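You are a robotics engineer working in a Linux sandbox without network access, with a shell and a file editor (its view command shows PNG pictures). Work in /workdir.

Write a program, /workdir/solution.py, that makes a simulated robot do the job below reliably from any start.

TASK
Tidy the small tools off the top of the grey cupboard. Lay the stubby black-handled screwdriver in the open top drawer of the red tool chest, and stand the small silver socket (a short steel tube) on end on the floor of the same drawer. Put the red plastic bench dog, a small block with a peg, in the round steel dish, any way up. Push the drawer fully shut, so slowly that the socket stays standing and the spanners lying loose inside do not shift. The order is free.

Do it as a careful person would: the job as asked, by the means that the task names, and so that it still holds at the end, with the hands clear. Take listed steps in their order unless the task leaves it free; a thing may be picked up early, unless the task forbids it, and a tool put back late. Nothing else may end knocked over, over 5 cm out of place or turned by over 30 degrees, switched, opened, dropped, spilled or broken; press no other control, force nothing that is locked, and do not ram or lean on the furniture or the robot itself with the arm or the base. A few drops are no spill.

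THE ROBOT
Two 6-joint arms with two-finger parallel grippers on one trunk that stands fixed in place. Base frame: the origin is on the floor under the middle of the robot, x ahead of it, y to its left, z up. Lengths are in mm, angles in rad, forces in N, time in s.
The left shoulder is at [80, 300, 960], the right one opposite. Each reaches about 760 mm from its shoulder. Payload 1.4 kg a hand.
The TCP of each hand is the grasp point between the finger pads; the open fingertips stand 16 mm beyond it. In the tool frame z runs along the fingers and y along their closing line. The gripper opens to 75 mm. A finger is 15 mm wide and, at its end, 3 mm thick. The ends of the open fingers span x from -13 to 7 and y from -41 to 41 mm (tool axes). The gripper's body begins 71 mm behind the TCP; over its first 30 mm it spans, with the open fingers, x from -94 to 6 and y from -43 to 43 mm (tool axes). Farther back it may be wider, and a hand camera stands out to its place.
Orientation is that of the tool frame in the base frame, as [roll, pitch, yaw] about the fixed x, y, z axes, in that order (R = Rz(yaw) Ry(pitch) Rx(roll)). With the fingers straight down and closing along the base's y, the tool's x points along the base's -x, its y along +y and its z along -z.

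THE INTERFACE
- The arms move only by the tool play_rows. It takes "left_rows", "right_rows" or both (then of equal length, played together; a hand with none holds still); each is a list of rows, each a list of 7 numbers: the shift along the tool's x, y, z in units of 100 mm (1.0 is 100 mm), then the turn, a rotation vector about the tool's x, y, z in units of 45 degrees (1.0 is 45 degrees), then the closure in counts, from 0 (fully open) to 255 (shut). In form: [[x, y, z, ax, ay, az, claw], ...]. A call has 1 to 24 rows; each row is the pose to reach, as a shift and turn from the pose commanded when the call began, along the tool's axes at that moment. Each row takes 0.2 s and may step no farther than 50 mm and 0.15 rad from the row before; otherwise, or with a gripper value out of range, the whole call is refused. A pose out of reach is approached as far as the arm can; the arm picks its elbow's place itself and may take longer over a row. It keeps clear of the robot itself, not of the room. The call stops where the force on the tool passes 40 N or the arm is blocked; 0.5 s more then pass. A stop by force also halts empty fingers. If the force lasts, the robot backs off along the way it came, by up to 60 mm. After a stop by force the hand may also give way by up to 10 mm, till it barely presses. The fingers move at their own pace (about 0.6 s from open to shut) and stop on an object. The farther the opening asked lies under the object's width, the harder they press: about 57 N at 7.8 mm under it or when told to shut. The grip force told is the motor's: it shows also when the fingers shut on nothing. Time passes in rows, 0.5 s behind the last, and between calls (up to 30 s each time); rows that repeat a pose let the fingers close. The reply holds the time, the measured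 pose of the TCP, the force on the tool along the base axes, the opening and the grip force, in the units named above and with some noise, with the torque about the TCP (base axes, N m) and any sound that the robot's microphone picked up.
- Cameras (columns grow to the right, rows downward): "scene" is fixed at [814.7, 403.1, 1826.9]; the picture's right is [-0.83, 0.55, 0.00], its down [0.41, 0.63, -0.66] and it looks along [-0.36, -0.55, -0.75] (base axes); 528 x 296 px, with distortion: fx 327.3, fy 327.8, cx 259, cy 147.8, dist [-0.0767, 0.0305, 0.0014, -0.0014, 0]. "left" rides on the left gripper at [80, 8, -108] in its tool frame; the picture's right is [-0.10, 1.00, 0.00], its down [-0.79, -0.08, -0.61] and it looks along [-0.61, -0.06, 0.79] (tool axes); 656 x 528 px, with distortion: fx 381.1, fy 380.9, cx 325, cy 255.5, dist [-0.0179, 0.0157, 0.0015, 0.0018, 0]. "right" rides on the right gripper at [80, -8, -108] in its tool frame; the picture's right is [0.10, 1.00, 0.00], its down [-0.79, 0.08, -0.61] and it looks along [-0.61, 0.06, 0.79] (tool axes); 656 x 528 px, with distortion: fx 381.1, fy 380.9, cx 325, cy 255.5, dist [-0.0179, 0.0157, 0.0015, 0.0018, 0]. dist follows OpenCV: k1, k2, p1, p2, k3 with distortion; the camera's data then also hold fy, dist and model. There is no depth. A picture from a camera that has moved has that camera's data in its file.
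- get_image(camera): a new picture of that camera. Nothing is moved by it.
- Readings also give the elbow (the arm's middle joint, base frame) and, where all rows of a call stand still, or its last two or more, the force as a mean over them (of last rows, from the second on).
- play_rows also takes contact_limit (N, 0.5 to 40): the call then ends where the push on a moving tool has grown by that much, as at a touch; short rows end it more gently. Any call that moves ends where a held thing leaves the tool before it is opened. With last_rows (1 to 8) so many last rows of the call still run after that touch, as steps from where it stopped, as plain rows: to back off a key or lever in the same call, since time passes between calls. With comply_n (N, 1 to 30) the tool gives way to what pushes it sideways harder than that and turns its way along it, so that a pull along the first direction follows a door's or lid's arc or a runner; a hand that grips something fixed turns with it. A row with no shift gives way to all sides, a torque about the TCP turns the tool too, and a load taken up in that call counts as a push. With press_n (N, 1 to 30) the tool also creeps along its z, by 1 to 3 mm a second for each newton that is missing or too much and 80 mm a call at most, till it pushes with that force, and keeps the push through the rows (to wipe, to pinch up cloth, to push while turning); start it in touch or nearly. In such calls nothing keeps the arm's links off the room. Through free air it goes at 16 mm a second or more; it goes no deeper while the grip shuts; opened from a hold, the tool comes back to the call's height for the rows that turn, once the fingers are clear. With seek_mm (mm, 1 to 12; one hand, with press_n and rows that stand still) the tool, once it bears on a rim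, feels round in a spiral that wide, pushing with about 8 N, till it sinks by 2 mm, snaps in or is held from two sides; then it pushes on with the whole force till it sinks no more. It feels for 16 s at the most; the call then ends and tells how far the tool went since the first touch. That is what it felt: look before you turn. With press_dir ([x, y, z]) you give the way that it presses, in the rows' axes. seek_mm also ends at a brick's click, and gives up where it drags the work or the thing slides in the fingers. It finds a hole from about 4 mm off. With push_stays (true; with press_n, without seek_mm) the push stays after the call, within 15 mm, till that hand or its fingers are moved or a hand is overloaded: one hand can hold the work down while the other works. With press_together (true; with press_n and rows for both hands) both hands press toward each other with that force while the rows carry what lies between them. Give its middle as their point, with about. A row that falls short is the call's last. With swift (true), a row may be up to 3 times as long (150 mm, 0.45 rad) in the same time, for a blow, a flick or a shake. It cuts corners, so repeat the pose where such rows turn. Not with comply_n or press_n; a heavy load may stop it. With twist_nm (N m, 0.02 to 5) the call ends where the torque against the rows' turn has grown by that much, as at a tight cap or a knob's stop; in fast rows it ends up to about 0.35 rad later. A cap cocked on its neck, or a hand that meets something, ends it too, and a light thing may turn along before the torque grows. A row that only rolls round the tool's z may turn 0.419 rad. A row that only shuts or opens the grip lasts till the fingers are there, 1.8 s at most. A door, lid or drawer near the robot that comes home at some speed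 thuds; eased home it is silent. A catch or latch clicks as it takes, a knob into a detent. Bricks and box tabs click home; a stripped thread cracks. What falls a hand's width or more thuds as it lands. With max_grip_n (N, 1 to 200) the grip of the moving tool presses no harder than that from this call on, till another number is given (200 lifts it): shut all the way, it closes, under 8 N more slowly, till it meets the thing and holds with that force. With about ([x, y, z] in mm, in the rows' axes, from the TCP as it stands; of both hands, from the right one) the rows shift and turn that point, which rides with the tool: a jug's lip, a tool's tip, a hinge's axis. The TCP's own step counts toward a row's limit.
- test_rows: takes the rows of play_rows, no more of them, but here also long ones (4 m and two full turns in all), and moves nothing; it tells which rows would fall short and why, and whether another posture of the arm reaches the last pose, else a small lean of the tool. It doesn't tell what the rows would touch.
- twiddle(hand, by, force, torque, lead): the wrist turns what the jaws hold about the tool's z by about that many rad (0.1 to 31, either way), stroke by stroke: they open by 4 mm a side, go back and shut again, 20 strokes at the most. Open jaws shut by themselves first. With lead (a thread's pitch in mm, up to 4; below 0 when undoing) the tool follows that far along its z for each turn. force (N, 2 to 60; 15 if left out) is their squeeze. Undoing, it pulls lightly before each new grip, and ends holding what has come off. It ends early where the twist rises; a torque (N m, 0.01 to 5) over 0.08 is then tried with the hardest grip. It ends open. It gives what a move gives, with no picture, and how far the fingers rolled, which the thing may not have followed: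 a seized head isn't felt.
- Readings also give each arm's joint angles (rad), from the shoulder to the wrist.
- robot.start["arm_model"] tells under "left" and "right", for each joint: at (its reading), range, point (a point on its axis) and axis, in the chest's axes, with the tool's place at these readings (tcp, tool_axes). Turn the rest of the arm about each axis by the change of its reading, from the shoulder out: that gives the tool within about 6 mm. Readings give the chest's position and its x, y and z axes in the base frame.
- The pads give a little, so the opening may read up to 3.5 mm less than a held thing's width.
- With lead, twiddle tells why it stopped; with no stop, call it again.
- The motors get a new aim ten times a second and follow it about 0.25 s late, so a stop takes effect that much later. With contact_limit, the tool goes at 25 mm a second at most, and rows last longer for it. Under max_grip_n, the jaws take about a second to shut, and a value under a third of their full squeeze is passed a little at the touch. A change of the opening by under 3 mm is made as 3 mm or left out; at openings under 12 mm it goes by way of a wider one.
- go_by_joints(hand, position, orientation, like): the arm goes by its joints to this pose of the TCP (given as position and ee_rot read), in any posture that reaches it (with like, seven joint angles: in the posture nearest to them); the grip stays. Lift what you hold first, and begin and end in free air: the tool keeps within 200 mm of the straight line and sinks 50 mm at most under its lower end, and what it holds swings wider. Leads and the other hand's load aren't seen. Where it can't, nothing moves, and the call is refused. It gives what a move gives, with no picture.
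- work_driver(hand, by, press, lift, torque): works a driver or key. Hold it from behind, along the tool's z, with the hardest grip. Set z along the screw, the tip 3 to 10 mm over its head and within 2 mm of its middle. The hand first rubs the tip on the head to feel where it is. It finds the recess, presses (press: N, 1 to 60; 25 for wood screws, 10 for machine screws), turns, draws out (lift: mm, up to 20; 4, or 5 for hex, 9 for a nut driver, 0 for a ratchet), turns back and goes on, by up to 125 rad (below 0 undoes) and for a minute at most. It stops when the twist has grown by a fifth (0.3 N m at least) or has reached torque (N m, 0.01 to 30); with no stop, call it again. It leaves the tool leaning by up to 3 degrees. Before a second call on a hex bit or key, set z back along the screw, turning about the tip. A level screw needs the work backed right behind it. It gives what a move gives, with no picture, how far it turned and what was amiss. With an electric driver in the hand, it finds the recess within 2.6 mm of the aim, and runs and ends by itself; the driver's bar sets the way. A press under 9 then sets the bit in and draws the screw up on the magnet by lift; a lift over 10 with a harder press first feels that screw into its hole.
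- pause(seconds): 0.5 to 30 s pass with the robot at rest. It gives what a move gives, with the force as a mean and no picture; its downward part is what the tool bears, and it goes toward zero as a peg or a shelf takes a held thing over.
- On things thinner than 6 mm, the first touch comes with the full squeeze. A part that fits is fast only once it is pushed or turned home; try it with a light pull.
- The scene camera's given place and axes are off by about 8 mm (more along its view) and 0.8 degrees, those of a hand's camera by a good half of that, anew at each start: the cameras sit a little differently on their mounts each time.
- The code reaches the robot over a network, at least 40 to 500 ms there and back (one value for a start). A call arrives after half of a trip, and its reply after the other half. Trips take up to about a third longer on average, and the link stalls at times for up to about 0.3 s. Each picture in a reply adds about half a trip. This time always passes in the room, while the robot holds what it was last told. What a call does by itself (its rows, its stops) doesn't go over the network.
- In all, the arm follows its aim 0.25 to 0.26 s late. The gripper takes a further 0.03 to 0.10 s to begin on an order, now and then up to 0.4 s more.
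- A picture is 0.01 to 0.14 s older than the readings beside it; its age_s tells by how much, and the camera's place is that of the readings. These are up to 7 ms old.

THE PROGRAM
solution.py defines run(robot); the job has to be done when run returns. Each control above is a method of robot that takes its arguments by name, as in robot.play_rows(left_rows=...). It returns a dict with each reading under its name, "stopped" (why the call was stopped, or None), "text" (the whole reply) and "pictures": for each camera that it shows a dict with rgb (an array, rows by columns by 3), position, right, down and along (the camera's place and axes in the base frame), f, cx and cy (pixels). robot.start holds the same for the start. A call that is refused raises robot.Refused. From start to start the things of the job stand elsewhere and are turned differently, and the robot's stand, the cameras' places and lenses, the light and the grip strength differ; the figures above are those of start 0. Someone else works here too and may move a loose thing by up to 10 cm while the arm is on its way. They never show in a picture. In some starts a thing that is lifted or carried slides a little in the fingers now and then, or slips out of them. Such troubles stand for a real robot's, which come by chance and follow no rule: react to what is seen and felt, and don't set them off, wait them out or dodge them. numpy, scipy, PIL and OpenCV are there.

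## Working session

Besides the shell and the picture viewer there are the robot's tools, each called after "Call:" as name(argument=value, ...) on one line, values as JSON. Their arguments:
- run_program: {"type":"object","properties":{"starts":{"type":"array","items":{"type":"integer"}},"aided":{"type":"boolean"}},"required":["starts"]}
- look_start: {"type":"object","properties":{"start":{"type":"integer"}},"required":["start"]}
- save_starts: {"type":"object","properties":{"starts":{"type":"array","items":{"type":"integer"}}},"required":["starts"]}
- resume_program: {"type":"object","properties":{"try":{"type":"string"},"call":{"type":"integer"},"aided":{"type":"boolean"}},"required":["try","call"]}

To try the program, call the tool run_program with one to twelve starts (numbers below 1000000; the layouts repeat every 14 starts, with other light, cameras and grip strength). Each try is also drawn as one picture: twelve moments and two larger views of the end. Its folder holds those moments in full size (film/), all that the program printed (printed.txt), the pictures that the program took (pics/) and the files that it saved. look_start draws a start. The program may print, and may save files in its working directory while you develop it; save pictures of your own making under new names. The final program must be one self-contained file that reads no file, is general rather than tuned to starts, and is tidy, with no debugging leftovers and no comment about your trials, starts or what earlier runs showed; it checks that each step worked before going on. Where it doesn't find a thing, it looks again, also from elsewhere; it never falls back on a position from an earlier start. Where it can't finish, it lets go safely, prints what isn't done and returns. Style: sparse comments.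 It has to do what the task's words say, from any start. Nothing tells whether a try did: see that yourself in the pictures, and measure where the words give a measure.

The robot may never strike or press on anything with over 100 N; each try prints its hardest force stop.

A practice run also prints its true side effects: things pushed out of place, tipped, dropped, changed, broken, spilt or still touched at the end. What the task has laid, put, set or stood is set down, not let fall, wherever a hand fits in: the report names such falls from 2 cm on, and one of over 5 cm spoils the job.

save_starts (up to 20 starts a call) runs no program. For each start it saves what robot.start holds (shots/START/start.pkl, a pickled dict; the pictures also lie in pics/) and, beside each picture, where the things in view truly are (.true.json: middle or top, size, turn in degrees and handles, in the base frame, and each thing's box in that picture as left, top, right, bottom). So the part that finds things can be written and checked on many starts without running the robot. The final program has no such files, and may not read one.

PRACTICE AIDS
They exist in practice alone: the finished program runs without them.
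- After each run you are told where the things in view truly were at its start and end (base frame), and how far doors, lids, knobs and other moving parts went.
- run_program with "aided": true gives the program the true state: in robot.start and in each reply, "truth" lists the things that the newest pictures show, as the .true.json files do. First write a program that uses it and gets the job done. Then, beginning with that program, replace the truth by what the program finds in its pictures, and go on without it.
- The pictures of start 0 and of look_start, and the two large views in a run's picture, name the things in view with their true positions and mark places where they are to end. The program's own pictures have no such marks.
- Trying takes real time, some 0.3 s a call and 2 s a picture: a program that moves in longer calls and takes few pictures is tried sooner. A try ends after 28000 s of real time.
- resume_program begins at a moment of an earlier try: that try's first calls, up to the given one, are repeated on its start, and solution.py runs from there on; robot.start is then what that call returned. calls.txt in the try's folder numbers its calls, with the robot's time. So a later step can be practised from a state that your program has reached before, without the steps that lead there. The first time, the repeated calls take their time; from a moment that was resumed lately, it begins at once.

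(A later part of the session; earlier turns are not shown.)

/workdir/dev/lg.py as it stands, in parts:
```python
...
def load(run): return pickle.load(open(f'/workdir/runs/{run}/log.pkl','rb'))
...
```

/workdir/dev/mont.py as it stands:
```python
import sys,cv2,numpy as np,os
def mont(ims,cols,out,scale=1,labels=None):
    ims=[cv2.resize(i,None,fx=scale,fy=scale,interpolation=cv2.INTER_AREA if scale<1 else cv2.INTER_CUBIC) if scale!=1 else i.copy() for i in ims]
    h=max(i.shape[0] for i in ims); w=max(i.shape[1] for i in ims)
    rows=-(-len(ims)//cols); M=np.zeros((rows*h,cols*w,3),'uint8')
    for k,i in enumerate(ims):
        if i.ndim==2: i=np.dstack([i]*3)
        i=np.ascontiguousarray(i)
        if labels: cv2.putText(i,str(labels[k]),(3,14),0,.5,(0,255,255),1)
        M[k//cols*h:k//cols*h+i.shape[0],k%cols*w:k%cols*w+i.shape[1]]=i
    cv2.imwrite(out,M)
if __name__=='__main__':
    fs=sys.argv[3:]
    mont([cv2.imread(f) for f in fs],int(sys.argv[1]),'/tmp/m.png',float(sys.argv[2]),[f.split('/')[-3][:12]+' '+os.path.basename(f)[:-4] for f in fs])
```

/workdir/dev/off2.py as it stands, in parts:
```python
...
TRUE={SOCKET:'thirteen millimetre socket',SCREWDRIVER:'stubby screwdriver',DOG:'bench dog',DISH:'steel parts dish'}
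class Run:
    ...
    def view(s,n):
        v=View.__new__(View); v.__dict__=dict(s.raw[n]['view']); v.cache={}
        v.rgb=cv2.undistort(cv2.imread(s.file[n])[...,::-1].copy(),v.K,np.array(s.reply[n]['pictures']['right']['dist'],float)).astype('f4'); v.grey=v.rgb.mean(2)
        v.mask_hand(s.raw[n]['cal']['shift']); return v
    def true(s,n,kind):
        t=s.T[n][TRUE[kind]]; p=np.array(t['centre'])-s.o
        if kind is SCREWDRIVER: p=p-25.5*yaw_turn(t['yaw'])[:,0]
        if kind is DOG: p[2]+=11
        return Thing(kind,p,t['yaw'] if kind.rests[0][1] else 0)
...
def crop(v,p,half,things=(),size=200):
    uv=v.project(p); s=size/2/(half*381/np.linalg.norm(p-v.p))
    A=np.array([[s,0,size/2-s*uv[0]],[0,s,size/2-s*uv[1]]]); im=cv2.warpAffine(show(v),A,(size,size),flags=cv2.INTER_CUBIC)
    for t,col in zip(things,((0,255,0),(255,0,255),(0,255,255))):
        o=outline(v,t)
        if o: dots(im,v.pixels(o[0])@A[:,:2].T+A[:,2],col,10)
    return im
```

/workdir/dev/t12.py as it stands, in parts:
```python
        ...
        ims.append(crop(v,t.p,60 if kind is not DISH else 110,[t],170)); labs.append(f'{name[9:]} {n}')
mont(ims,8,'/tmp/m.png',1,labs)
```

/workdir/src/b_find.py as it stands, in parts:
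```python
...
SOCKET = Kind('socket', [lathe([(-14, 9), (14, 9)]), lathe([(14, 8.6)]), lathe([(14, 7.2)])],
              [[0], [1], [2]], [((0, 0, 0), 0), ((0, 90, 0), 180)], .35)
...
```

```bash
cd /workdir && sed -n 1,420p src/d_task.py
```

```text
X_AXIS, Y_AXIS = np.eye(3)[:2]
HOVER = 45.
SURVEY = [(-15, 320, 1075, 18, 0), (5, 345, 1100, 23, 0), (28, 360, 1130, 29, 0), (-42, 300, 1055, 13, 0),
          (-55, 230, 1060, 25, -30)]
SURVEY_MORE = [(-25, 290, 1045, 11, -25), (-62, 280, 1030, 6, 25), (-5, 400, 1110, 30, 20), (15, 300, 1080, 18, -20)]


def grip_sites(thing):
    """Where to grip: point, axis, whether to close across it (else along), width, most skew, most tilt, cost."""
    if thing.kind is SOCKET:
        sides = [((0, 0, z), UP, True, 18, 1, 0, 0) for z in ((8,), (-5, 5))[thing.rest]]
        return sides + [((0, 0, 0), UP, False, 28, 1, 0, 3)] * thing.rest
    if thing.kind is SCREWDRIVER:
        return [((0, 0, -3), UP, True, 34.3, 31, 30, 0), ((0, 0, 50), UP, True, 5.6, 1, 60, 4)]
    return ([((x, 0, z), Y_AXIS, False, 27, 40, 30, abs(x) / 12 + z / 8) for x in (-16, -9, 0, 9, 16) for z in (0, 5)]
            + [((0, y, z), X_AXIS, False, 43, 22, 15, .7 + abs(y) / 8 + z / 8) for y in (-7, 0, 7) for z in (0, 5)]
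            + [((0, 0, -22), UP, True, 18.6, 1, 15, 2), ((0, 0, -11), UP, False, 41, 20, 15, 2)] * (thing.rest > 0))


class Grasp:
    def __init__(self, thing, p, R, width, gap, cost):
        self.thing, self.p, self.R, self.width, self.gap, self.cost = thing, p, R, width, gap, cost

    def following(self, thing):
        """The same grasp on the same thing, found a little elsewhere."""
        return Grasp(thing, self.p + thing.p - self.thing.p, self.R, self.width, self.gap, self.cost)

    def held_points(self):
        points = (self.thing.points()[::3] - self.p) @ self.R
        return np.c_[points, np.zeros(len(points))]


class Job:
    def __init__(self, robot):
        self.arm = Arm(robot, 'right')
        self.cal = self.arm.cal
        self.known, self.laid, self.floor, self.held = {}, set(), None, None

    # Looking

    def hand(self, opening=None):
        points = hand_points(self.arm.opening if opening is None else opening, self.arm.side)
        return np.r_[points, self.held.held_points()] if self.held else points

    def room(self, without=None):
        loose = [thing.points() for kind, thing in self.known.items() if kind is not without]
        left = self.known[DISH].p[1] + 110 if DISH in self.known else 120
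        return Room(self.cal, loose + ([self.floor.points] if self.floor else []), left)

    def look(self, refit=True):
        view = self.arm.picture()
        self.cal.register(view, refit)
        if self.floor:
            self.floor.hide(view)
        seen(view, self.cal)  #dev
        return view

    def survey_views(self, poses):
        arm, views = self.arm, []
        for azimuth, radius, z, lean, roll in poses:
            p = np.r_[arm.kin.points[0, :2], z] + radius * yaw_turn(azimuth)[:, 0]
            arm.follow([arm.kin.inverse(p, tool_turn(azimuth, lean, roll), 0)[0]], 220)
            arm.reset_aim()
            views.append(arm.picture())
        return views

    def survey(self):
        self.arm.follow(self.arm.rise(self.arm.aim, 1020))
        views = self.survey_views(SURVEY)
        if not self.cal.locate(views):
            views += self.survey_views(SURVEY_MORE)
            if not self.cal.locate(views):
                raise Failed('the furniture was not recognised')
        for view in views: seen(view, self.cal)  #dev
        self.lens = views[0].mount_p, views[0].mount_R @ unit(np.array([0, -.36, 1]))
        self.floor = Floor(views[3:] + [self.look_at(self.drawer_spot(y), 330) for y in (170, 60)], self.cal.travel)
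        seen_floor(self.floor)  #dev
        for kind in (DISH, DOG, SCREWDRIVER, SOCKET):
            thing = self.find(kind, views[:3], self.cells(kind, top_only=True), rests=1)
            if self.surety(thing) > 0:
                self.known[kind] = thing

    def look_at(self, target, distance=300., side=0.):
        """Takes a picture of a place from as steeply above as the arm allows; side turns the viewpoint."""
        toward = np.degrees(np.arctan2(*(target - self.cal.base)[1::-1]))
        swing, lean, roll, far = grid([-30, -15, 0, 15, 30], range(-8, 56, 4), [-25, 0, 25], [0, 40, 80, 140, 200]).T
        R = tool_turn(toward + swing, lean, roll)
        p = target - (R @ (self.lens[0] + np.outer(distance + far, self.lens[1]))[..., None])[..., 0]
        cost = np.abs(swing - side) / 15 + np.abs(lean - 8) / 15 + np.abs(roll) / 25 + far / 80
        points = self.hand() + [0, 0, 0, 15]
        for _, _, q in self.arm.choose(p, R, cost, points, self.room()):
            self.arm.travel(q, self.hand(), self.room(), 1000)
        return self.look()

    def drawer_spot(self, inward):
        return np.array([(INSIDE_X - self.cal.travel + CHEST_X) / 2 + 20, DRAWER_Y[1] - inward, FLOOR_Z])

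    def cells(self, kind, top_only=False):
        """Points on everything that a thing may rest on."""
        cells = cells_in((TOP_X[0], 900), (TOP_Y[0], 280), TOP_Z)
        if kind is not DISH and DISH in self.known:
            dish = self.known[DISH].p * [1, 1, 0]
            cells = cells[np.linalg.norm((cells - dish)[:, :2], axis=1) > 62]
            if not top_only:
                cells = np.r_[cells, cells_in((-55, 55), (-55, 55), TOP_Z + DISH_FLOOR) + dish]
        if kind is DISH or top_only:
            return cells
        return np.r_[cells, cells_in((INSIDE_X - self.cal.travel, CHEST_X + 20), NEAR_HALF, FLOOR_Z),
                     cells_in((CHEST_X, 700), (-700, CHEST_Y[1]), CHEST_Z)]

    def cells_near(self, kind, p, radius):
        cells = self.cells(kind)
        return cells[np.linalg.norm((cells - p)[:, :2], axis=1) < radius + 22]

    def surety(self, thing):
        """By how much a fit is better than chance; black shows only faintly on the drawer's mat."""
        if not thing:
            return -1
        faint = thing.kind is SCREWDRIVER and thing.ground == FLOOR_Z and self.floor.room_at(thing.p) > 10
        return thing.score - thing.kind.enough + .13 * faint

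    def find(self, kind, views, cells, rests=None):
        for other in self.known.values():
            if other.kind not in (kind, DISH):
                cells = cells[np.linalg.norm((cells - other.p)[:, :2], axis=1) > 15]
        thing = search(views, kind, cells, rests)
        found(kind, thing, views)  #dev
        return thing

    def candidates(self, kind, near):
        """The best fits where a thing was last seen, round a place near it, and then everywhere."""
        last = self.known.get(kind)
        if last:
            thing = self.find(kind, [self.look_at(last.p, 260)], self.cells_near(kind, last.p, 20))
            if thing and thing.rest == last.rest and np.linalg.norm(thing.p - last.p) < 25:
                yield thing
        places = [*grid([600], [-270, -120, 30, 170], [TOP_Z]), *grid([770], [-250, -50], [TOP_Z])]
        if kind is not DISH:
            places += [self.drawer_spot(70), self.drawer_spot(210), np.array([570, -520, CHEST_Z])]
        for place in [near] + sorted(places, key=lambda p: np.linalg.norm(p - near)):
            views = [self.look_at(place, *viewpoint) for viewpoint in ((280, -25), (400, 25))]
            yield self.find(kind, views, self.cells_near(kind, place, 135))

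    def hunt(self, kind, near=None):
        """Looks for a thing till a fit is clear, or else takes the best of all."""
        if near is None:
            near = self.known[kind].p if kind in self.known else np.array([600, -200, TOP_Z])
        best, clear = None, 0 if kind is SCREWDRIVER and kind in self.laid else .09
        for thing in self.candidates(kind, near):
            best = max(best, thing, key=self.surety)
            if self.surety(best) > clear:
                break
        if self.surety(best) <= 0:
            raise Failed(f'the {kind.name} was not found')
        self.known[kind] = best
        return best

    # Planning

    def grasps(self, thing):
        """Ways to grip a thing, the best first."""
        heading, tilt, lean = grid(range(0, 360, 15), np.arange(-60, 61, 7.5), range(-36, 73, 3)).T
        turns = yaw_turn(thing.yaw + heading) @ turn(np.outer(np.radians(tilt), X_AXIS)) @ tool_turn(0, lean)
        room, grasps = self.room(thing.kind), []
        sites = grip_sites(thing)
        best_lean, span = (52, 8) if thing.kind is SOCKET and thing.rest else (15, 30)
        for width in {site[3] for site in sites}:
            p, R, cost = [], [], []
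            for point, axis, across, _, most_skew, most_tilt, extra in (s for s in sites if s[3] == width):
                skew = np.degrees(np.arccos(np.abs(turns[:, :, 1] @ thing.R @ axis).clip(0, 1)))
                skew = 90 - skew if across else skew
                k = (skew < most_skew + np.abs(tilt) / 8) & (np.abs(tilt) <= most_tilt)
                awkward = (skew[k] / 16) ** 2 + (tilt[k] / (most_tilt + 1)) ** 2 * 2 + ((lean[k] - best_lean) / span) ** 2
                for depth in (0, 2, 5, 8, 11):
                    p.append(thing.p + thing.R @ point - depth * turns[k, :, 2])
                    R.append(turns[k])
                    cost.append(extra + awkward + (depth / 5) ** 2)
            p, R, cost = map(np.concatenate, (p, R, cost))
            for gap, extra in ((min(74, width + 30), 0), (width + 14, .7)):
                chosen = self.arm.choose(p, R, cost + extra, hand_points(gap, self.arm.side), room, (0, HOVER), 40)
                grasps += [Grasp(thing, p[i], R[i], width, gap, total) for total, i, _ in chosen]
        return sorted(grasps, key=lambda grasp: grasp.cost)

    def destination(self, grasp, final):
        """The cost of setting a thing down, the tool's pose there and the thing as it will lie.

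        If not final, the place is one on the cupboard from which it can be gripped better."""
        thing, kind = grasp.thing, grasp.thing.kind
        rest, tips = thing.rest, {0: 0}
        if not final:
            spots = grid(range(550, 650, 16), range(-270, 0, 18), [TOP_Z])
        elif kind is DOG:
            spots = grid(*[range(-32, 33, 8)] * 2, [0]) + np.r_[self.known[DISH].p[:2], TOP_Z + DISH_FLOOR]
            tips = {0: 0, -12: .5, 12: .5, -24: 1.5, 24: 1.5}
        else:
            xs = np.arange(INSIDE_X - self.cal.travel + 30, CHEST_X - 20, 12)
            spots = grid(xs, np.arange(*NEAR_HALF, 12), [FLOOR_Z])
            if thing.rest:
                rest, tips = 0, {sign * (90 - less): less / 4 for sign in (-1, 1) for less in (0, 6, 12)}
        i, j = grid(range(len(spots)), range(36)).astype(int).T
        others = [cKDTree(other.points()) for other in self.known.values()
                  if other.kind is not kind and not (final and other.kind is DISH)]
        outward, heading = (spots - self.cal.base)[i, :2], np.radians(thing.yaw + 10. * j)
        if final:
            wish = np.sin(heading) ** 2 / 2 * (kind is SCREWDRIVER)  # then it cannot roll as the drawer moves
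        else:
            wish = np.linalg.norm(outward, axis=1) / 30 + 8 * np.sin(heading - np.arctan2(*outward.T[::-1])) ** 2
        p, R, cost = [], [], []
        for tip, extra in tips.items():
            turns = yaw_turn(np.arange(36) * 10.) @ turn(np.radians(tip) * unit(grasp.R[:, 1] * [1, 1, 0]))
            shape = (thing.points() - thing.p) @ np.swapaxes(turns, 1, 2)
            footprint = shape[j, ::5] + spots[i, None] - shape[..., 2].min() * UP
            if not final:
                room = footprint[..., 0].min(1) - TOP_X[0]
            elif kind is DOG:
                room = 61 - np.linalg.norm(footprint[..., :2] - self.known[DISH].p[:2], axis=2).max(1)
            else:
                room = np.minimum(self.floor.room_at(footprint), CHEST_X - footprint[..., 0]).min(1)
            for tree in others:
                k = room > 5
                room[k] = np.minimum(room[k], .6 * tree.query(footprint[k], distance_upper_bound=70)[0].min(1) - 4)
            upright = abs((turns[0] @ thing.R)[2, 2]) > .9 or rest == thing.rest
            cost.append(np.where((room > 5) & upright, ((36 - room).clip(0) / 12) ** 2 + extra + wish, np.inf))
            p.append(spots[i] + (turns @ (grasp.p - thing.p))[j] - shape[..., 2].min() * UP)
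            R.append((turns @ grasp.R)[j])
        p, R, cost = map(np.concatenate, (p, R, cost))
        hand = hand_points(grasp.width + 14, self.arm.side)
        for total, k, _ in self.arm.choose(p, R, cost, hand, self.room(kind), (0, 20)):
            spot, yaw = spots[i[k % len(i)]], thing.yaw + 10. * j[k % len(i)]
            note('destination', final, round(total, 2), spot, round(yaw), list(tips)[k // len(i)], R[k][2])  #dev
            return total, p[k], R[k], resting(kind, spot, yaw, rest)
        return np.inf, None, None, None

    def plan(self, thing):
        """The best grasp from which the thing can be set down in its place, or else nearer to the robot."""
        grasps = self.grasps(thing)
        for final in (True, False):
            tried, best = [], (np.inf, None)
            for grasp in grasps:
                if len(tried) == 8 or grasp.cost + 1 > best[0] or (best[1] and not final):
                    break
                manner = np.r_[grasp.R[2], grasp.width]
                if all(np.linalg.norm(manner - other) > .1 for other in tried):
                    best = min(best, (grasp.cost + self.destination(grasp, final)[0], grasp), key=lambda pair: pair[0])
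                    tried.append(manner)
            if best[1]:
                grasp = best[1]; note('grasp', thing.kind.name, final, round(grasp.cost, 2), grasp.width, grasp.gap, grasp.R[2], (thing.p - grasp.p) @ grasp.R, 'skew', round(float(np.degrees(np.arcsin(grasp.R[:, 1] @ thing.R[:, 2])))))  #dev
                return best[1]
        raise Failed(f'the {thing.kind.name} is out of reach')

    # Handling

    def sight(self, thing, refit=True, margin=0.):
        """The thing as a new picture shows it, if it is still about there."""
        view = self.look(refit)
        now = track(view, thing)
        found(thing.kind, now, [view], 'track')  #dev
        if self.surety(now) > margin:
            return now

    def close_in(self, grasp):
        """Brings the fingers round the thing by sight; returns the grasp once they are there."""
        arm, thing = self.arm, grasp.thing
        allowed = np.array([3.5, 2 if thing.kind is SOCKET else 3.5, 3.5])
        for step, back in enumerate((36, 20, 8, 0, 0, 0, 12, 0, 0)):
            if not arm.shift_to(grasp.p - back * grasp.R[:, 2], grasp.R, 50):
                return None
            grasp = grasp.following(self.sight(thing, refit=False) or grasp.thing)
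            miss = (grasp.p - arm.pose()[0]) @ grasp.R + [0, 0, 1]
            note('miss', back, miss - [0, 0, 1])  #dev
            if not back and (np.abs(miss) < allowed * (1 + step // 4 * .35)).all():
                return grasp

    def pick(self, thing):
        """Grips and lifts a thing; tells whether it is held."""
        arm, grasp = self.arm, self.plan(thing)
        arm.travel(self.cal.joints(grasp.p - HOVER * grasp.R[:, 2], grasp.R)[0], self.hand(), self.room())
        now = self.sight(thing, margin=.05)
        if not now:
            return False
        arm.grip(grasp.gap)
        grasp = self.close_in(grasp.following(now))
        if grasp:
            p, R = arm.pose()
            arm.grip(0)
            self.held = Grasp(grasp.thing, p, R, grasp.width, grasp.gap, 0)
            note('gripped', arm.opening)  #dev
            if self.holding():
                del self.known[thing.kind]
                arm.follow(arm.rise(arm.aim, p[2] + 36), 60)
                note('lifted', arm.opening, arm.pose()[0] - p)  #dev
                if self.holding():
                    return True
        self.let_go()
        return False

    def holding(self):
        width = self.held.width
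        return .6 * width - 2.5 < self.arm.opening < width + 20

    def let_go(self):
        arm = self.arm
        arm.grip(arm.opening + 16)
        self.held = None
        p, R = arm.pose()
        arm.shift_to(p - 22 * R[:, 2], R, 40, lever=100.)
        arm.follow(arm.rise(arm.aim, p[2] + 70), 80)
        arm.grip(75)

    def carry(self, p, R):
        arm = self.arm
        for _ in range(2):
            if arm.travel(arm.rise(self.cal.joints(p, R)[0], p[2] + 35)[-1], self.hand(), self.room()) or not self.holding():
                break
        note('arrived', arm.opening)  #dev
        return self.holding()

    def set_down(self, p, R):
        """Lowers the held thing until the hand stops sinking, and lets go; tells whether it was still held."""
        arm = self.arm
        arm.shift_to(p + 18 * UP, R)
        arm.shift_to(p + 8 * UP, R, 40)
        stalled, aims = 0, []
        while self.holding() and stalled < 4 and arm.pose()[0][2] > p[2] - 16 and len(aims) < 20:
            now, turned = arm.pose()
            aims.append(arm.aim)
            if not arm.shift_to(now - 3 * UP, turned, 20):
                break
            sunk = now[2] - arm.pose()[0][2]
            stalled = stalled + 3 - sunk if sunk < 1.5 else 0
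            note('down', (arm.pose()[0] - p).round(1), arm.read('force'))  #dev
        if stalled >= 4:
            arm.follow([aims[-2]], 20)
        arm.picture()  #dev
        held = self.holding()
        self.let_go()
        return held

    def place(self, final):
        """Carries the held thing off and sets it down; returns it, or None if it was lost on the way."""
        grasp, sure = self.held, False
        for _ in range(4):
            _, p, R, thing = self.destination(grasp, final)
            if not thing and final:
                final = False
                continue
            if not thing:
                p, R, thing = grasp.p, grasp.R, grasp.thing
            if not self.carry(p, R):
                self.let_go()
                return None
            if final and thing.kind is DOG and not sure:
                dish = self.known[DISH]
                now = self.sight(dish)
                if not now or np.linalg.norm((now.p - dish.p)[:2]) > 13:
                    sure = np.linalg.norm((self.hunt(DISH).p - dish.p)[:2]) < 15
                    continue
                p = p + (now.p - dish.p) * [1, 1, 0]
            else:
                self.look()
            return thing if self.set_down(p, R) else None
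        raise Failed('the dish does not stay in its place')

    def is_done(self, thing):
        if thing.kind is DOG:
            return thing.ground == TOP_Z + DISH_FLOOR and np.linalg.norm((thing.p - self.known[DISH].p)[:2]) < 58
        return thing.ground == FLOOR_Z and thing.rest == 0

    def tidy(self, kind):
        """Brings a thing to its place, until it has been both set down and seen there."""
        if kind is DOG and DISH not in self.known:
            self.hunt(DISH)
        near, regrips = None, 0
        for _ in range(8):
            thing = self.hunt(kind, near)
            if kind in self.laid and self.is_done(thing):
                return
            near = thing.p
            if self.pick(thing):
                self.laid.discard(kind)
                askew = self.arm.opening > self.held.width + 2 and regrips < 2
                regrips += askew
                thing = self.place(final=not askew)
                if thing:
                    self.known[kind] = thing
                    self.laid.add(kind)
                near = thing.p if thing else np.r_[self.arm.pose()[0][:2], TOP_Z]
        raise Failed(f'the {kind.name} did not get to its place')

    def pushing_pose(self, leans, backs):
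        """The stiffest pose with the fingertips at the shut drawer's handle that is also in reach so far back."""
        arm, room = self.arm, self.room()
        azimuth, lean, y = grid(range(-40, 21, 10), leans, range(-490, -720, -20)).T
        R = tool_turn(azimuth, lean, 90)
        p = [HANDLE_X, 0, HANDLE_Z] + np.outer(y, Y_AXIS) - R @ TIP
        room.boxes, room.loose, cost = room.boxes[:6], [], 0
        for back in backs:
            q, good = self.cal.joints(p - back * X_AXIS, R)
            cost += np.where(good & (room.clearance(self.hand(), p - back * X_AXIS, R) > 8), arm.give(q, X_AXIS)[1], np.inf)
            cost += 30 * (.3 - np.minimum(q - arm.kin.low, arm.kin.high - q).min(1)).clip(0)
        k = cost.argmin()
        note('pose', round(cost[k], 1), azimuth[k], lean[k], p[k], self.cal.travel, q[k])  #dev
        if not np.isfinite(cost[k]):
            raise Failed('the drawer is out of reach')
        return p[k], R[k]

    def face_handle(self, home, R):
        start = home - (self.cal.travel + 18) * X_AXIS
        self.arm.travel(self.arm.rise(self.cal.joints(start, R)[0], start[2] + 25)[-1], self.hand(), self.room())
        self.arm.shift_to(start, R)
        self.arm.settle(start, R, 2.5)

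    def push(self, home, R, until):
        """Pushes in slow steps, allowing for the arm's give, till so much is left or the drawer stands still."""
        arm, cal = self.arm, self.cal
        force, most, left, clicked = 0., 32., home[0] - arm.pose()[0][0], False
        for _ in range(70):
            step = np.clip(left - max(until - 3, 28), 3, 30)
```

```bash
cd /workdir && sed -n 420,500p src/d_task.py; cat dev/hook.py; cat dev/build.sh; cat dev/thenreopen.py; cat dev/off2.py; cat dev/sum.py; cat dev/n.sh; ls runs shots | head -80
```

```text
            step = np.clip(left - max(until - 3, 28), 3, 30)
            q = cal.joints(home - (left - step) * X_AXIS, R, start=arm.q)[0]
            bend, give = arm.give(q, X_AXIS)
            if not arm.follow([q + force * bend], 6 + step):
                break
            before, left = left, home[0] - arm.pose()[0][0]
            force += (step - before + left) / give
            if not clicked and 'click' in str(arm.reply.get('heard')):
                clicked, most = True, 12.
            note('push', (arm.pose()[0] - home).round(1), arm.read('force'), round(force, 1))  #dev
            if left < until or force > most or arm.read('force')[0] < -32:
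                break
        arm.follow([arm.q], 30)
        cal.x[14] = cal.prior[14] = 0. if clicked and left < 15 else max(left, 0.)

    def leave_handle(self, R):
        arm = self.arm
        arm.follow([self.cal.joints(arm.pose()[0] - 40 * X_AXIS, R, start=arm.q)[0]], 60)
        arm.grip(75)

    def shut_drawer(self):
        """Pushes with the fingertips, but holds the handle for the last part, where the catch would snatch the drawer."""
        arm, cal = self.arm, self.cal
        for _ in range(3):
            if cal.travel > 90:
                arm.grip(0)
                home, R = self.pushing_pose(range(50, 81, 10), (60, cal.travel + 20))
                self.face_handle(home, R)
                self.push(home, R, 65)
                self.leave_handle(R)
            if cal.travel <= 90:
                home, R = self.pushing_pose((80, 85), (-16, -16, cal.travel + 30))
                self.face_handle(home, R)
                home = home + 16 * R[:, 2] + 2 * UP
                arm.shift_to(home - cal.travel * X_AXIS, R, 40)
                arm.settle(home - cal.travel * X_AXIS, R, 2.5)
                arm.grip(0)
                note('handle', arm.opening)  #dev
                self.push(home, R, -20)
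                arm.grip(60)
                self.leave_handle(R)
            if cal.travel < 3:
                arm.follow(arm.rise(arm.aim, 1020))
                return
        raise Failed('the drawer is not fully shut')

    def attempt(self, step, *arguments):
        """Runs a step. If it fails, what is held is put back, and the reason is returned."""
        try:
            step(*arguments)
        except (Failed, self.arm.robot.Refused) as reason:
            note('FAILED', reason)  #dev
            with contextlib.suppress(self.arm.robot.Refused):
                held = self.held
                if held and self.carry(held.p, held.R) and self.set_down(held.p, held.R):
                    self.known[held.thing.kind] = held.thing
                elif self.held:
                    self.let_go()
            return reason


def run(robot):
    job = Job(robot)
    reason = job.attempt(job.survey)
    if reason:
        print('Nothing is done:', reason)
        return
    undone = dict.fromkeys([SCREWDRIVER, DOG, SOCKET])
    for _ in range(2):
        undone = {kind: reason for kind in undone if (reason := job.attempt(job.tidy, kind))}
    for reason in filter(None, [*undone.values(), job.attempt(job.shut_drawer)]):
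        print('Not done:', reason)


import pickle, time, traceback
np.set_printoptions(suppress=True, linewidth=220, precision=2)
DEV = dict(log=[], n=0, t=0, truth={}, t0=time.time())
TRUE = {'socket': 'thirteen millimetre socket', 'screwdriver': 'stubby screwdriver', 'bench dog': 'bench dog', 'dish': 'steel parts dish'}
def note(*a):
    print(f"[{DEV['n']} {DEV['t']:.0f}s cpu{time.process_time():.0f}]", *a, file=open('notes.txt', 'a'))
def _show(v): return np.ascontiguousarray(np.uint8((v.rgb[..., ::-1] / 255) ** .7 * 255))
def _dots(im, uv, col, r=12):
    for w in uv[np.isfinite(uv).all(-1)]:
        if np.abs(w).max() < 3000: cv2.circle(im, np.int32(w * 16), r, col, -1, cv2.LINE_AA, 4)
def seen(v, cal):
    v.n = getattr(v, 'n', DEV['n'])
    d = dict(v.__dict__); d['rgb'] = d['grey'] = d['clear'] = None; d['cache'] = {}
    DEV['log'].append(dict(tag='view', view=d, cal={k: x for k, x in cal.__dict__.items() if k != 'kin'}))
def seen_floor(F):
    cv2.imwrite(f"floor{DEV['n']}.jpg", np.uint8(F.room.clip(0, 50) * 5))
def found(kind, th, views, word='found'):
    s = ''
    if th is not None:
        T = DEV['truth']; t = T.get(TRUE[kind.name])
        if t and 'o' in DEV:
            p = np.array(t['centre']) - DEV['o']
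            c = th.p + th.R @ {'screwdriver': [0, 0, 25.5], 'bench dog': [0, 0, -11]}.get(kind.name, [0, 0, 0])
            s = f"err {(c - p).round(1)} tilt {t.get('tilt')}"
        v = views[-1]; im = _show(v); o = outline(v, th)
        if o: _dots(im, v.pixels(o[0]), (0, 255, 0), 10)
        cv2.imwrite(f"found{DEV['n']:03d}_{kind.name[:4]}.jpg", im)
    note(word, kind.name, *([] if th is None else [f'{th.score:.2f}', th.p.round(1), f'yaw {th.yaw:.0f} rest {th.rest}', s]))
class Spy:
    def __init__(s, robot):
        s.robot, s.start, s.Refused = robot, robot.start, robot.Refused; s.keep('start', {}, robot.start)
    def keep(s, name, kw, r):
        d = dict(r); d['pictures'] = {k: {a: b for a, b in v.items() if a != 'rgb'} for k, v in d.get('pictures', {}).items()}
        DEV['log'].append(dict(d, tag=name, kw=kw, n=DEV['n'])); DEV['t'] = r.get('time', DEV['t'])
        for t in r.get('truth', []):
            DEV['truth'][t['name']] = t
            if t['name'] == 'top tool chest drawer' and 'o' not in DEV: h = t['handles'][0]; DEV['o'] = np.array([h[0] - 206, h[1] + 750, 0.])
        for line in r.get('text', '').split('\n'):
            if name != 'start' and any(w in line.lower() for w in ('sound', 'thud', 'click', 'left the', 'slip', 'heard')): note('TEXT', line[:200])
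    def __getattr__(s, name):
        def call(**kw):
            r = getattr(s.robot, name)(**kw); DEV['n'] += 1; s.keep(name, kw, r); return r
        return call
_picture = Arm.picture
def _pic(self):
    v = _picture(self); v.n = DEV['n']; return v
Arm.picture = _pic
_run = run
def run(robot):
    try: _run(Spy(robot))
    except Exception: print(traceback.format_exc()[-900:])
    finally: note('end'); pickle.dump(DEV['log'], open('log.pkl', 'wb'))
cd /workdir
if [ "$1" = final ]; then cat src/[a-d]_*.py | grep -v '#dev$' > solution.py; else cat src/[a-d]_*.py dev/hook.py $1 > solution.py; fi
python3 -m py_compile solution.py
MODEL = {'left': {'at': [0.00524, 0.46757, 0.0, 1.62857, 1.0479, 1.57987, -0.00367], 'range': [[-2.58309, 3.01942], [-1.53589, 2.05949], [0.0, 0.0], [0.03491, 3.05433], [-1.53589, 1.53589], [0.03491, 3.10669], [-2.05949, 2.05949]], 'point': [[60.0, 300.0, -40.9], [80.0, 299.9, 0.0], [80.0, 299.9, 0.0], [199.0, 299.3, 235.7], [441.0, 298.0, 164.7], [480.4, 297.8, 90.6], [440.8, 298.3, 55.4]], 'axis': [[0.0, 0.0, -1.0], [0.0052, 1.0, 0.0], [0.0, 0.0, 0.0], [0.0052, 1.0, 0.0], [0.0052, 1.0, 0.0], [1.0, -0.0052, -0.0024], [0.0023, -0.0091, 1.0]], 'slides': [False, False, False, False, False, False, False], 'tcp': [396.5, 299.9, -75.5], 'tool_axes': [[-1.0, 0.0088, 0.0024], [0.0088, 0.9999, 0.0091], [-0.0023, 0.0091, -1.0]]}, 'right': {'at': [0.00436, 0.13963, 0.0, 2.06577, 0.93654, 1.56399, -0.00419], 'range': [[-2.58309, 3.01942], [-1.53589, 2.05949], [0.0, 0.0], [0.03491, 3.05433], [-1.53589, 1.53589], [0.03491, 3.10669], [-2.05949, 2.05949]], 'point': [[60.0, -300.0, -40.9], [80.0, -299.9, 0.0], [80.0, -299.9, 0.0], [116.8, -299.7, 261.4], [349.6, -298.7, 164.5], [389.1, -298.6, 90.4], [349.6, -298.5, 55.2]], 'axis': [[0.0, 0.0, 1.0], [-0.0044, 1.0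, 0.0], [0.0, 0.0, 0.0], [-0.0044, 1.0, 0.0], [-0.0044, 1.0, 0.0], [-1.0, -0.0044, 0.0005], [-0.0006, 0.0069, -1.0]], 'slides': [False, False, False, False, False, False, False], 'tcp': [305.5, -298.0, -75.8], 'tool_axes': [[-1.0, -0.0086, 0.0005], [-0.0086, 0.9999, 0.0069], [-0.0006, 0.0069, -1.0]]}}
def reopen(robot):
    arm = Arm(robot, 'right'); cal = arm.cal; arm.reply = robot.pause(seconds=.5); arm.aim = arm.q
    T = robot.get_image(camera='scene')['truth']
    h = np.array([t for t in T if t['name'] == 'top tool chest drawer'][0]['handles'][0][:3], float)
    arm.follow(arm.rise(arm.aim, 1030)); arm.reset_aim()
    R = tool_turn(-10, 80, 90); p = np.array([h[0] + 2, -590, 915.])
    q = cal.joints(p - [70, 0, 0], R)[0]
    arm.follow(arm.rise(q, 1030)[::-1]); arm.settle(p - [70, 0, 0], R); arm.shift_to(p, R); arm.settle(p, R, 3, 1); arm.grip(0)
    print('reopen grip', arm.opening, end=' ')
    force, x = 0, arm.pose()[0][0]; x0 = x
    for _ in range(60):
        step = 2.5 if x0 - x < 25 else 30
        q = cal.joints(np.r_[x - step, p[1:]], R, start=arm.q)[0]; bend, give = arm.give(q, -np.eye(3)[0])
        if not arm.follow([q + force * bend], 8 if step < 5 else 35): break
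        b, x = x, arm.pose()[0][0]; force = max(0, force + (step - b + x) / give)
        if x0 - x > 200 or force > 35: break
    arm.follow([arm.q]); arm.grip(75); arm.shift_to(arm.pose()[0] - [28, 0, 0], R); arm.follow(arm.rise(arm.aim, 1060))
    arm.follow([cal.joints(np.array([300, -520, 1060.]), tool_turn(-40, 13))[0]])
    for t in robot.get_image(camera='right')['truth']:
        if t['name'].startswith(('thirteen', 'stubby', 'ten ')): print(t['name'][:8], t['centre'], t.get('yaw'), t.get('tilt'), end='; ')

_run2 = run
def run(robot):
    _run2(robot)
    a = {t['name']: t for t in DEV['truth'].values()}
    reopen(robot)
import sys,pickle,glob,time,json
sys.path.insert(0,'/workdir/dev')
from mont import mont
for _f in sorted(glob.glob('/workdir/src/[a-c]_*.py')): exec(compile(open(_f).read(),_f,'exec'))
np.set_printoptions(suppress=True,linewidth=200,precision=1)
TRUE={SOCKET:'thirteen millimetre socket',SCREWDRIVER:'stubby screwdriver',DOG:'bench dog',DISH:'steel parts dish'}
class Run:
    def __init__(s,name):
        s.name=name; s.L=L=pickle.load(open(f'/workdir/runs/{name}/log.pkl','rb'))
        files=sorted(glob.glob(f'/workdir/runs/{name}/pics/*_right.png'))[1:]
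        s.im=[d for d in L if d['tag']=='get_image' and 'right' in d['pictures']]
        s.file={d['n']:f for d,f in zip(s.im,files)}; s.reply={d['n']:d for d in L if 'n' in d}
        s.raw={d['view']['n']:d for d in L if d['tag']=='view'}; s.T={}; T={}
        for d in L:
            for t in d.get('truth',[]): T[t['name']]=t
            if 'n' in d: s.T[d['n']]=dict(T)
        if s.T[0]: h=s.T[0]['top tool chest drawer']['handles'][0]; s.o=np.array([h[0]-206,h[1]+750,0.])
        s.kin=Kinematics(L[0],'right')
    def cal(s,n):
        c=Calibration(s.kin); c.__dict__.update(s.raw[n]['cal']); return c
    def view(s,n):
        v=View.__new__(View); v.__dict__=dict(s.raw[n]['view']); v.cache={}
        v.rgb=cv2.undistort(cv2.imread(s.file[n])[...,::-1].copy(),v.K,np.array(s.reply[n]['pictures']['right']['dist'],float)).astype('f4'); v.grey=v.rgb.mean(2)
        v.mask_hand(s.raw[n]['cal']['shift']); return v
    def true(s,n,kind):
        t=s.T[n][TRUE[kind]]; p=np.array(t['centre'])-s.o
        if kind is SCREWDRIVER: p=p-25.5*yaw_turn(t['yaw'])[:,0]
        if kind is DOG: p[2]+=11
        return Thing(kind,p,t['yaw'] if kind.rests[0][1] else 0)
def show(v,gamma=.6): return np.ascontiguousarray(np.uint8((v.rgb[...,::-1]/255)**gamma*255))
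def dots(im,uv,col=(0,255,0),r=12):
    for w in uv[np.isfinite(uv).all(-1)]:
        if np.abs(w).max()<3000: cv2.circle(im,np.int32(w*16),r,col,-1,cv2.LINE_AA,4)
def crop(v,p,half,things=(),size=200):
    uv=v.project(p); s=size/2/(half*381/np.linalg.norm(p-v.p))
    A=np.array([[s,0,size/2-s*uv[0]],[0,s,size/2-s*uv[1]]]); im=cv2.warpAffine(show(v),A,(size,size),flags=cv2.INTER_CUBIC)
    for t,col in zip(things,((0,255,0),(255,0,255),(0,255,255))):
        o=outline(v,t)
        if o: dots(im,v.pixels(o[0])@A[:,:2].T+A[:,2],col,10)
    return im
import sys,re
for run in sys.argv[1:]:
    out=[]; miss=None; nm=0; tr=[]; downs=[]
    for l in open(f'/workdir/runs/{run}/notes.txt'):
        m=re.match(r'\[(\d+) (\d+)s cpu(\d+)\] (.*)',l)
        if not m: continue
        n,s=int(m[1]),re.sub(r' +',' ',m[4]).replace('screwdriver','sd').replace('bench dog','dog').replace('[ ','[').replace(' ]',']').replace(' tilt 0','').replace(' rest 0','').replace(' yaw 0','')
        s=re.sub(r'(-?\d\d\d)\.\d*',r'\1',s); w=s.split()[0]
        if w=='miss': miss=s; nm+=1
        elif w=='track': tr.append(s.split()[2] if 'dish' not in s else 'dish'+s.split()[2])
        elif w=='down': downs.append(s)
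        elif w=='gripped': out.append(f'{n} grip {s.split()[1]} tr {tr[0]}..{min(tr)} x{nm} {miss[7:]}'); nm=0; tr=[]
        elif w=='lifted': out[-1]+=' lift '+s.split()[1]
        elif w=='arrived': out[-1]+=' arr '+s.split()[1]
        elif w in('found','grasp','FAILED','STOP','TEXT','handle','drag') and (n>16 or 'found' not in s or float(s.split()[2] if len(s.split())>2 else 0)<.4):
            if tr: out.append('tr '+' '.join(tr)); tr=[]; nm=0
            if downs: out.append(f'down x{len(downs)} '+downs[-1][5:].split(']')[0]+']'); downs=[]
            if w=='grasp': s=' '.join(s.split()[:5])+' lean %.0f '%(__import__('math').degrees(__import__('math').acos(-float(s.split(']')[0].split()[-1]))))+s[s.index('skew'):]
            out.append(f'{n} '+s[:90].replace('found ',''))
        elif w=='located': out.append('loc '+' '.join(x[:5] for x in s.split()[1:4]))
        elif w=='end': out.append(f'end {n} {m[2]}s cpu{m[3]}')
    print('##',run,' | '.join(out))
# notes of a try, without the routine lines
grep -v "\] push\|\] down\|travel\|destination\|\] pose" /workdir/runs/$1/notes.txt | sed 's/ cpu[0-9]*//; s/  */ /g; s/screwdriver/sd/; s/bench dog/dog/; s/ tilt 0$//' | awk -v a=${2:-0} -v b=${3:-9999} '{n=substr($1,2)+0; if(n>=a&&n<=b) print}' | cut -c1-${4:-130}
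runs:
002_start6
003_start0
003_start12
003_start3
003_start6
004_start13
005_start13
006_start15
006_start16
006_start18
006_start19
006_start21
006_start22
006_start23
006_start24
007_start0
008_start0
009_start0
010_start6
011_start6
012_start6
013_start6
014_start6
015_start18
015_start22
015_start6
016_start11
016_start22
016_start6
016_start7
017_start29
017_start30
017_start31
017_start32
017_start33
017_start37
017_start38
017_start41

shots:
0
1
10
11
12
13
2
3
4
5
6
7
8
9
```

```bash
cd /workdir && python3 dev/sum.py 017_start29 017_start33 017_start37 017_start41 017_start38; ls runs/017_start38 | head -60; python3 - <<'E'
import json
for t in json.load(open('shots/0/pics/000_scene.true.json')) if True else []:
    print(t)
E
```

```text
## 017_start29 loc 0.288 133 220 | 18 sd 0.51 [669 -305 917] yaw 196 err [-3.3 0.3 -1.1] | 18 grasp sd True 1.79 34.3 lean 42 skew 0 | 32 grip 34.4 tr 0.54..0.53 x5 [2.37 -0.75 0.52] lift 34.4 arr 34.4 | down x5 [1.2 -2.7 -0.2] | 51 sd 0.22 [417 -613 870] yaw 148 err [-2.6 2.9 -1.4] | 54 dog 0.59 [573 -101 930] yaw 123 err [0.4 0.1 -0.9] | 54 grasp dog True 1.78 43 lean 45 skew 0 | 68 grip 44.2 tr 0.63..0.53 x5 [1.82 -1.18 -0.33] lift 44.2 arr 44.2 | tr dish0.31 | down x2 [2.7 0.9 -0.6] | 83 dog 0.55 [606 43.5 944] yaw 125 err [-1.2 -3.5 -1.9] | 85 socket 0.49 [524 -223 915] err [-1.9 -1.6 1.1] | 85 grasp socket True 0.03 18 lean 18 skew 0 | 99 grip 17.2 tr 0.55..0.47 x5 [1.23 0.37 -0.54] lift 17.2 arr 17.2 | down x5 [-1.3 0.4 -2.6] | 118 socket 0.49 [307 -635 866] err [1.3 2.3 0.4] | 138 handle 27.6 | 151 TEXT heard: click | end 162 286s cpu46
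## 017_start33 loc 0.379 108 282 | 19 sd 0.60 [655 -91.4 919] yaw -11 err [4.1 1.7 0.7] | 19 grasp sd True 1.54 34.3 lean 36 skew 0 | 31 grip 34.6 tr 0.62..0.36 x4 [2.03 0.64 1.26] lift 34.6 arr 33.4 | down x5 [0.2 -1. -0.5] | 50 sd 0.25 [394 -582 870] yaw 307 err [-2.7 1.5 -0.7] | 53 dog 0.61 [549 -64.7 931] yaw 116 err [0.2 0.3 0.5] | 53 grasp dog True 1.09 43 lean 33 skew 0 | 65 grip 44.2 tr 0.66..0.64 x4 [2.92 -1.57 0.1] lift 44.2 arr 44.2 | tr dish0.40 | down x4 [1.1 2.1 0.5] | 82 dog 0.58 [617 92.8 948] yaw 128 err [2.9 6.8 2.7] | 84 socket 0.41 [518 -326 913] err [-0.4 0.7 -0.8] | 88 socket 0.54 [518 -326 914] err [-0.7 0.2 0.3] | 88 grasp socket True 0.06 18 lean 11 skew 0 | 100 grip 17.8 tr 0.42..0.41 x4 [-0.86 -1.24 1.05] lift 17.7 arr 17.7 | down x6 [-1. -1.5 -3.7] | 120 socket 0.47 [291 -732 867] err [-0.6 0.3 1.8] | 140 handle 26.5 | 149 TEXT heard: click | end 159 295s cpu45
## 017_start37 loc 0.326 113 238 | 18 sd 0.54 [561 -307 918] yaw 164 err [-1.9 0.3 -0.4] | 18 grasp sd True 0.63 34.3 lean 8 skew 0 | 30 grip 33.6 tr 0.45..0.35 x4 [0.55 0.01 0.73] lift 33.6 arr 33.6 | down x4 [-0.4 -0.1 1.9] | 48 sd 0.25 [373 -576 870] yaw 204 err [-1.4 1.5 -0.6] | 51 dog 0.65 [693 10.5 931] yaw -8 err [8.2 6.5 0.9] | 51 grasp dog True 5.28 27 lean 58 skew 15 | 63 grip 27.2 tr 0.59..0.58 x4 [0.21 -0.18 -0.18] lift 27.2 arr 27.2 | tr dish0.19 | 68 dish 0.27 [566 93.3 920] err [0.2 5.3 -1.] | 72 dish 0.30 [561 88.8 921] err [-4.2 0.8 0.4] | 76 dish 0.29 [565 92.1 920] err [-0.1 4.1 -0.1] | 80 dish 0.29 [562 81.9 923] err [-3.4 -6.1 2.6] | 84 dish 0.12 [581 28.9 922] err [15.7 -59.1 1.] | 88 dish 0.11 [866 -109 920] err [300 -197 -0.3] | 92 dish 0.07 [656 -233 920] err [90.1 -321 -0.4] | 96 dish 0.10 [776 -84.9 922] err [210 -172 1.] arr 27.2 | down x4 [2.1 2.2 3.7] | 113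 dog 0.56 [556 97.4 947] yaw 38 err [1.8 5.4 1.2] | 115 socket 0.41 [565 -100 912] err [0.2 -1.6 -1.6] | 119 socket 0.53 [562 -100 914] err [-2.1 -1.8 0.] | 119 grasp socket True 0.17 18 lean 22 skew 0 | 131 grip 16.0 tr 0.41..0.37 x4 [-1.52 -1.14 1.95] lift 16.0 arr 16.0 | down x6 [-0.6 -0.5 -3.3] | 151 socket 0.54 [347 -486 866] err [0.1 1.4 0.8] | 174 handle 26.4 | 183 TEXT heard: click | end 194 356s cpu63
## 017_start41 loc 0.382 146 188 | 18 sd 0.55 [669 -257 919] yaw 206 err [-2.9 -0.3 0.8] | 18 grasp sd True 2.4 34.3 lean 54 skew 0 | 30 grip 35.2 tr 0.51..0.46 x4 [-0.92 -0.86 0.41] lift 35.2 arr 34.0 | down x4 [0.2 -1. -0.7] | 48 sd 0.26 [435 -624 870] yaw 148 err [-3.3 -0.5 -0.4] tilt 22 | 51 dog 0.63 [614 -127 929] yaw 38 err [1.2 -1.8 -1.9] | 51 grasp dog True 1.71 27 lean 51 skew 0 | 65 grip 27.2 tr 0.56..0.50 x5 [-4.05 0.5 -3.41] lift 27.2 arr 27.2 | tr dish0.27 | down x8 [1. 0.8 -5.7] | 86 dog 0.57 [605 0.8 945] yaw 28 err [-3.8 -6.2 -0.8] | 88 socket 0.61 [555 -240 914] err [-2. -1.8 0.9] | 88 grasp socket True 0.28 18 lean 30 skew 0 | 100 grip 18.0 tr 0.61..0.54 x4 [1.89 1.33 -2.3] lift 18.0 arr 18.0 | down x3 [-1.5 -1. 1.8] | 117 socket 0.53 [322 -636 866] err [0.7 -0.1 0.1] | 135 handle 26.4 | 143 TEXT heard: click | end 154 316s cpu45
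## 017_start38 loc 0.399 139 262 | 18 sd 0.57 [719 -257 918] yaw 166 err [-0.6 0.4 -0.3] | 18 grasp sd True 2.79 34.3 lean 54 skew 0 | 30 grip 34.4 tr 0.48..0.48 x4 [-0.01 -0.41 1.17] lift 34.4 | 32 TEXT stopped in row 8 (right hand): the held thing left the tool; the commanded pose is no | 32 STOP stopped in row 8 (right hand): the held thing left the tool; the commanded pose is no arr 0.0 | 42 sd 0.54 [673 -258 916] yaw 173 err [-1.6 -0.5 -2.2] tilt 22 | 42 grasp sd True 2.35 34.3 lean 45 skew 0 | 54 grip 35.4 tr 0.55..0.51 x4 [-0.1 -2.33 0.51] lift 35.4 arr 33.5 | down x3 [0.1 -0.7 2.6] | 71 sd 0.25 [394 -625 870] yaw 132 err [-3.3 1.2 -1.4] | 74 dog 0.65 [708 -41.4 931] yaw 42 err [7.2 2.6 0.5] | 74 grasp dog True 5.38 27 lean 60 skew -7 | 86 grip 27.0 tr 0.54..0.52 x4 [0.13 -0.5 -0.91] lift 27.0 | 88 TEXT stopped in row 11 (right hand): the held thing left the tool; the commanded pose is n | 88 STOP stopped in row 11 (right hand): the held thing left the tool; the commanded pose is n arr 0.0 | 98 dog 0.57 [653 0.7 920] yaw 332 rest 1 err [2.6 4.3 -1.5] tilt 61 | 98 grasp dog True 9.01 27 lean 55 skew -2 | 110 grip 27.5 tr 0.58..0.35 x4 [0.32 2.79 1.77] lift 27.5 arr 27.5 | tr dish0.33 | down x9 [0.3 2. -2.5] | 132 dog 0.45 [627 131 937] yaw 24 rest 1 err [1.5 4.4 0.9] tilt 61 | 134 socket 0.60 [599 -108 913] err [-1.3 -1.9 -0.1] | 134 grasp socket True 0.58 18 lean 36 skew 0 | tr 0.04 | 138 socket 0.22 [563 -54.1 912] yaw 136 rest 1 err [9.9 -26.1 -1.7] | 142 socket 0.49 [551 -32.4 914] err [-2.4 -4.4 0.7] | 142 grasp socket True 0.41 18 lean 33 skew 0 | 154 grip 15.8 tr 0.48..0.43 x4 [-0.1 -0.67 -1.53] | 155 TEXT stopped in row 7 (right hand): the held thing left the tool; the commanded pose is no | 155 STOP stopped in row 7 (right hand): the held thing left the tool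; the commanded pose is no lift 0.0 | 165 socket 0.45 [521 12.7 908] yaw 141 rest 1 err [-2.6 -3.3 -0.4] tilt 90 | 165 grasp socket False 9.46 28 lean 54 skew 90 | 177 grip 27.5 tr 0.49..0.40 x4 [2.95 0.45 -0.15] lift 27.5 | 180 TEXT stopped in row 12 (right hand): the held thing left the tool; the commanded pose is n | 180 STOP stopped in row 12 (right hand): the held thing left the tool; the commanded pose is n arr 0.0 | 190 socket 0.42 [583 -168 905] yaw 76 rest 1 err [-1.5 -0. -2.4] tilt 90 | 194 socket 0.44 [583 -169 908] yaw 69 rest 1 err [-1.9 -1.6 0.6] tilt 90 | 194 grasp socket True 7.06 18 lean 51 skew 0 | 208 grip 18.2 tr 0.42..0.36 x5 [0.75 0.22 2.91] lift 18.2 arr 18.2 | down x3 [0.9 0.7 4.7] | 227 socket 0.53 [395 -492 866] err [-1.5 1.1 0.7] tilt 180 | 248 handle 27.4 | 260 TEXT heard: click | end 270 608s cpu136
calls.txt
film
film.png
floor16.jpg
found016_benc.jpg
found016_dish.jpg
found016_scre.jpg
found016_sock.jpg
found018_scre.jpg
found020_scre.jpg
found023_scre.jpg
found025_scre.jpg
found027_scre.jpg
found029_scre.jpg
found042_scre.jpg
found044_scre.jpg
found047_scre.jpg
found049_scre.jpg
found051_scre.jpg
found053_scre.jpg
found071_scre.jpg
found074_benc.jpg
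found076_benc.jpg
found079_benc.jpg
found081_benc.jpg
found083_benc.jpg
found085_benc.jpg
found098_benc.jpg
found100_benc.jpg
found103_benc.jpg
found105_benc.jpg
found107_benc.jpg
found109_benc.jpg
found113_dish.jpg
found132_benc.jpg
found134_sock.jpg
found136_sock.jpg
found138_sock.jpg
found142_sock.jpg
found144_sock.jpg
found147_sock.jpg
found149_sock.jpg
found151_sock.jpg
found153_sock.jpg
found165_sock.jpg
found167_sock.jpg
found170_sock.jpg
found172_sock.jpg
found174_sock.jpg
found176_sock.jpg
found190_sock.jpg
found194_sock.jpg
found196_sock.jpg
found199_sock.jpg
found201_sock.jpg
found203_sock.jpg
found205_sock.jpg
found207_sock.jpg
found227_sock.jpg
log.pkl
time_s
things
```

```bash
cd /workdir && cat > dev/t20.py <<'E'
from off2 import *
r=Run('017_start38')
ims=[]
def tp(n):
    t=r.T[n][TRUE[SOCKET]]; return np.array(t['centre'])-r.o
for n in (134,142,144,149,153,165,167,170,174,190,194,196,199,201,205,227):
    v=r.view(n); im=crop(v,tp(n),26,size=250); cv2.putText(im,str(n),(3,14),0,.5,(0,255,0)); ims.append(im)
    print(n,r.T[n][TRUE[SOCKET]])
cv2.imwrite('/tmp/m.png',np.vstack([np.hstack(ims[i:i+4]) for i in range(0,16,4)]))
E
cd dev && python3 t20.py | cut -c1-250
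```

```text
134 {'name': 'thirteen millimetre socket', 'centre': [601.0, -107.0, 914.0], 'size': [19.0, 18.0, 28.0], 'yaw': -28.0, 'tilt': 0, 'foot_top_z': [900.0, 928.0]}
142 {'name': 'thirteen millimetre socket', 'centre': [554.0, -28.0, 914.0], 'size': [19.0, 18.0, 28.0], 'yaw': -22.0, 'tilt': 0, 'foot_top_z': [900.0, 928.0]}
144 {'name': 'thirteen millimetre socket', 'centre': [554.0, -28.0, 914.0], 'size': [19.0, 18.0, 28.0], 'yaw': -22.0, 'tilt': 0, 'foot_top_z': [900.0, 928.0]}
149 {'name': 'thirteen millimetre socket', 'centre': [554.0, -28.0, 914.0], 'size': [19.0, 18.0, 28.0], 'yaw': -22.0, 'tilt': 0, 'foot_top_z': [900.0, 928.0]}
153 {'name': 'thirteen millimetre socket', 'centre': [554.0, -28.0, 914.0], 'size': [19.0, 18.0, 28.0], 'yaw': -22.0, 'tilt': 0, 'foot_top_z': [900.0, 928.0]}
165 {'name': 'thirteen millimetre socket', 'centre': [524.0, 16.0, 909.0], 'size': [19.0, 18.0, 28.0], 'yaw': 53.0, 'tilt': 90, 'foot_top_z': [898.0, 920.0]}
167 {'name': 'thirteen millimetre socket', 'centre': [524.0, 16.0, 909.0], 'size': [19.0, 18.0, 28.0], 'yaw': 53.0, 'tilt': 90, 'foot_top_z': [898.0, 920.0]}
170 {'name': 'thirteen millimetre socket', 'centre': [524.0, 16.0, 909.0], 'size': [19.0, 18.0, 28.0], 'yaw': 53.0, 'tilt': 90, 'foot_top_z': [898.0, 920.0]}
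174 {'name': 'thirteen millimetre socket', 'centre': [524.0, 16.0, 909.0], 'size': [19.0, 18.0, 28.0], 'yaw': 53.0, 'tilt': 90, 'foot_top_z': [898.0, 920.0]}
190 {'name': 'thirteen millimetre socket', 'centre': [585.0, -168.0, 908.0], 'size': [19.0, 18.0, 28.0], 'yaw': 158.0, 'tilt': 90, 'foot_top_z': [895.0, 921.0]}
194 {'name': 'thirteen millimetre socket', 'centre': [585.0, -168.0, 908.0], 'size': [19.0, 18.0, 28.0], 'yaw': 158.0, 'tilt': 90, 'foot_top_z': [895.0, 921.0]}
196 {'name': 'thirteen millimetre socket', 'centre': [585.0, -168.0, 908.0], 'size': [19.0, 18.0, 28.0], 'yaw': 158.0, 'tilt': 90, 'foot_top_z': [895.0, 921.0]}
199 {'name': 'thirteen millimetre socket', 'centre': [585.0, -168.0, 908.0], 'size': [19.0, 18.0, 28.0], 'yaw': 158.0, 'tilt': 90, 'foot_top_z': [895.0, 921.0]}
201 {'name': 'thirteen millimetre socket', 'centre': [585.0, -168.0, 908.0], 'size': [19.0, 18.0, 28.0], 'yaw': 158.0, 'tilt': 90, 'foot_top_z': [895.0, 921.0]}
205 {'name': 'thirteen millimetre socket', 'centre': [585.0, -168.0, 908.0], 'size': [19.0, 18.0, 28.0], 'yaw': 158.0, 'tilt': 90, 'foot_top_z': [895.0, 921.0]}
227 {'name': 'thirteen millimetre socket', 'centre': [397.0, -494.0, 866.0], 'size': [19.0, 18.0, 28.0], 'yaw': -102.0, 'tilt': 180, 'foot_top_z': [852.0, 880.0]}
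```

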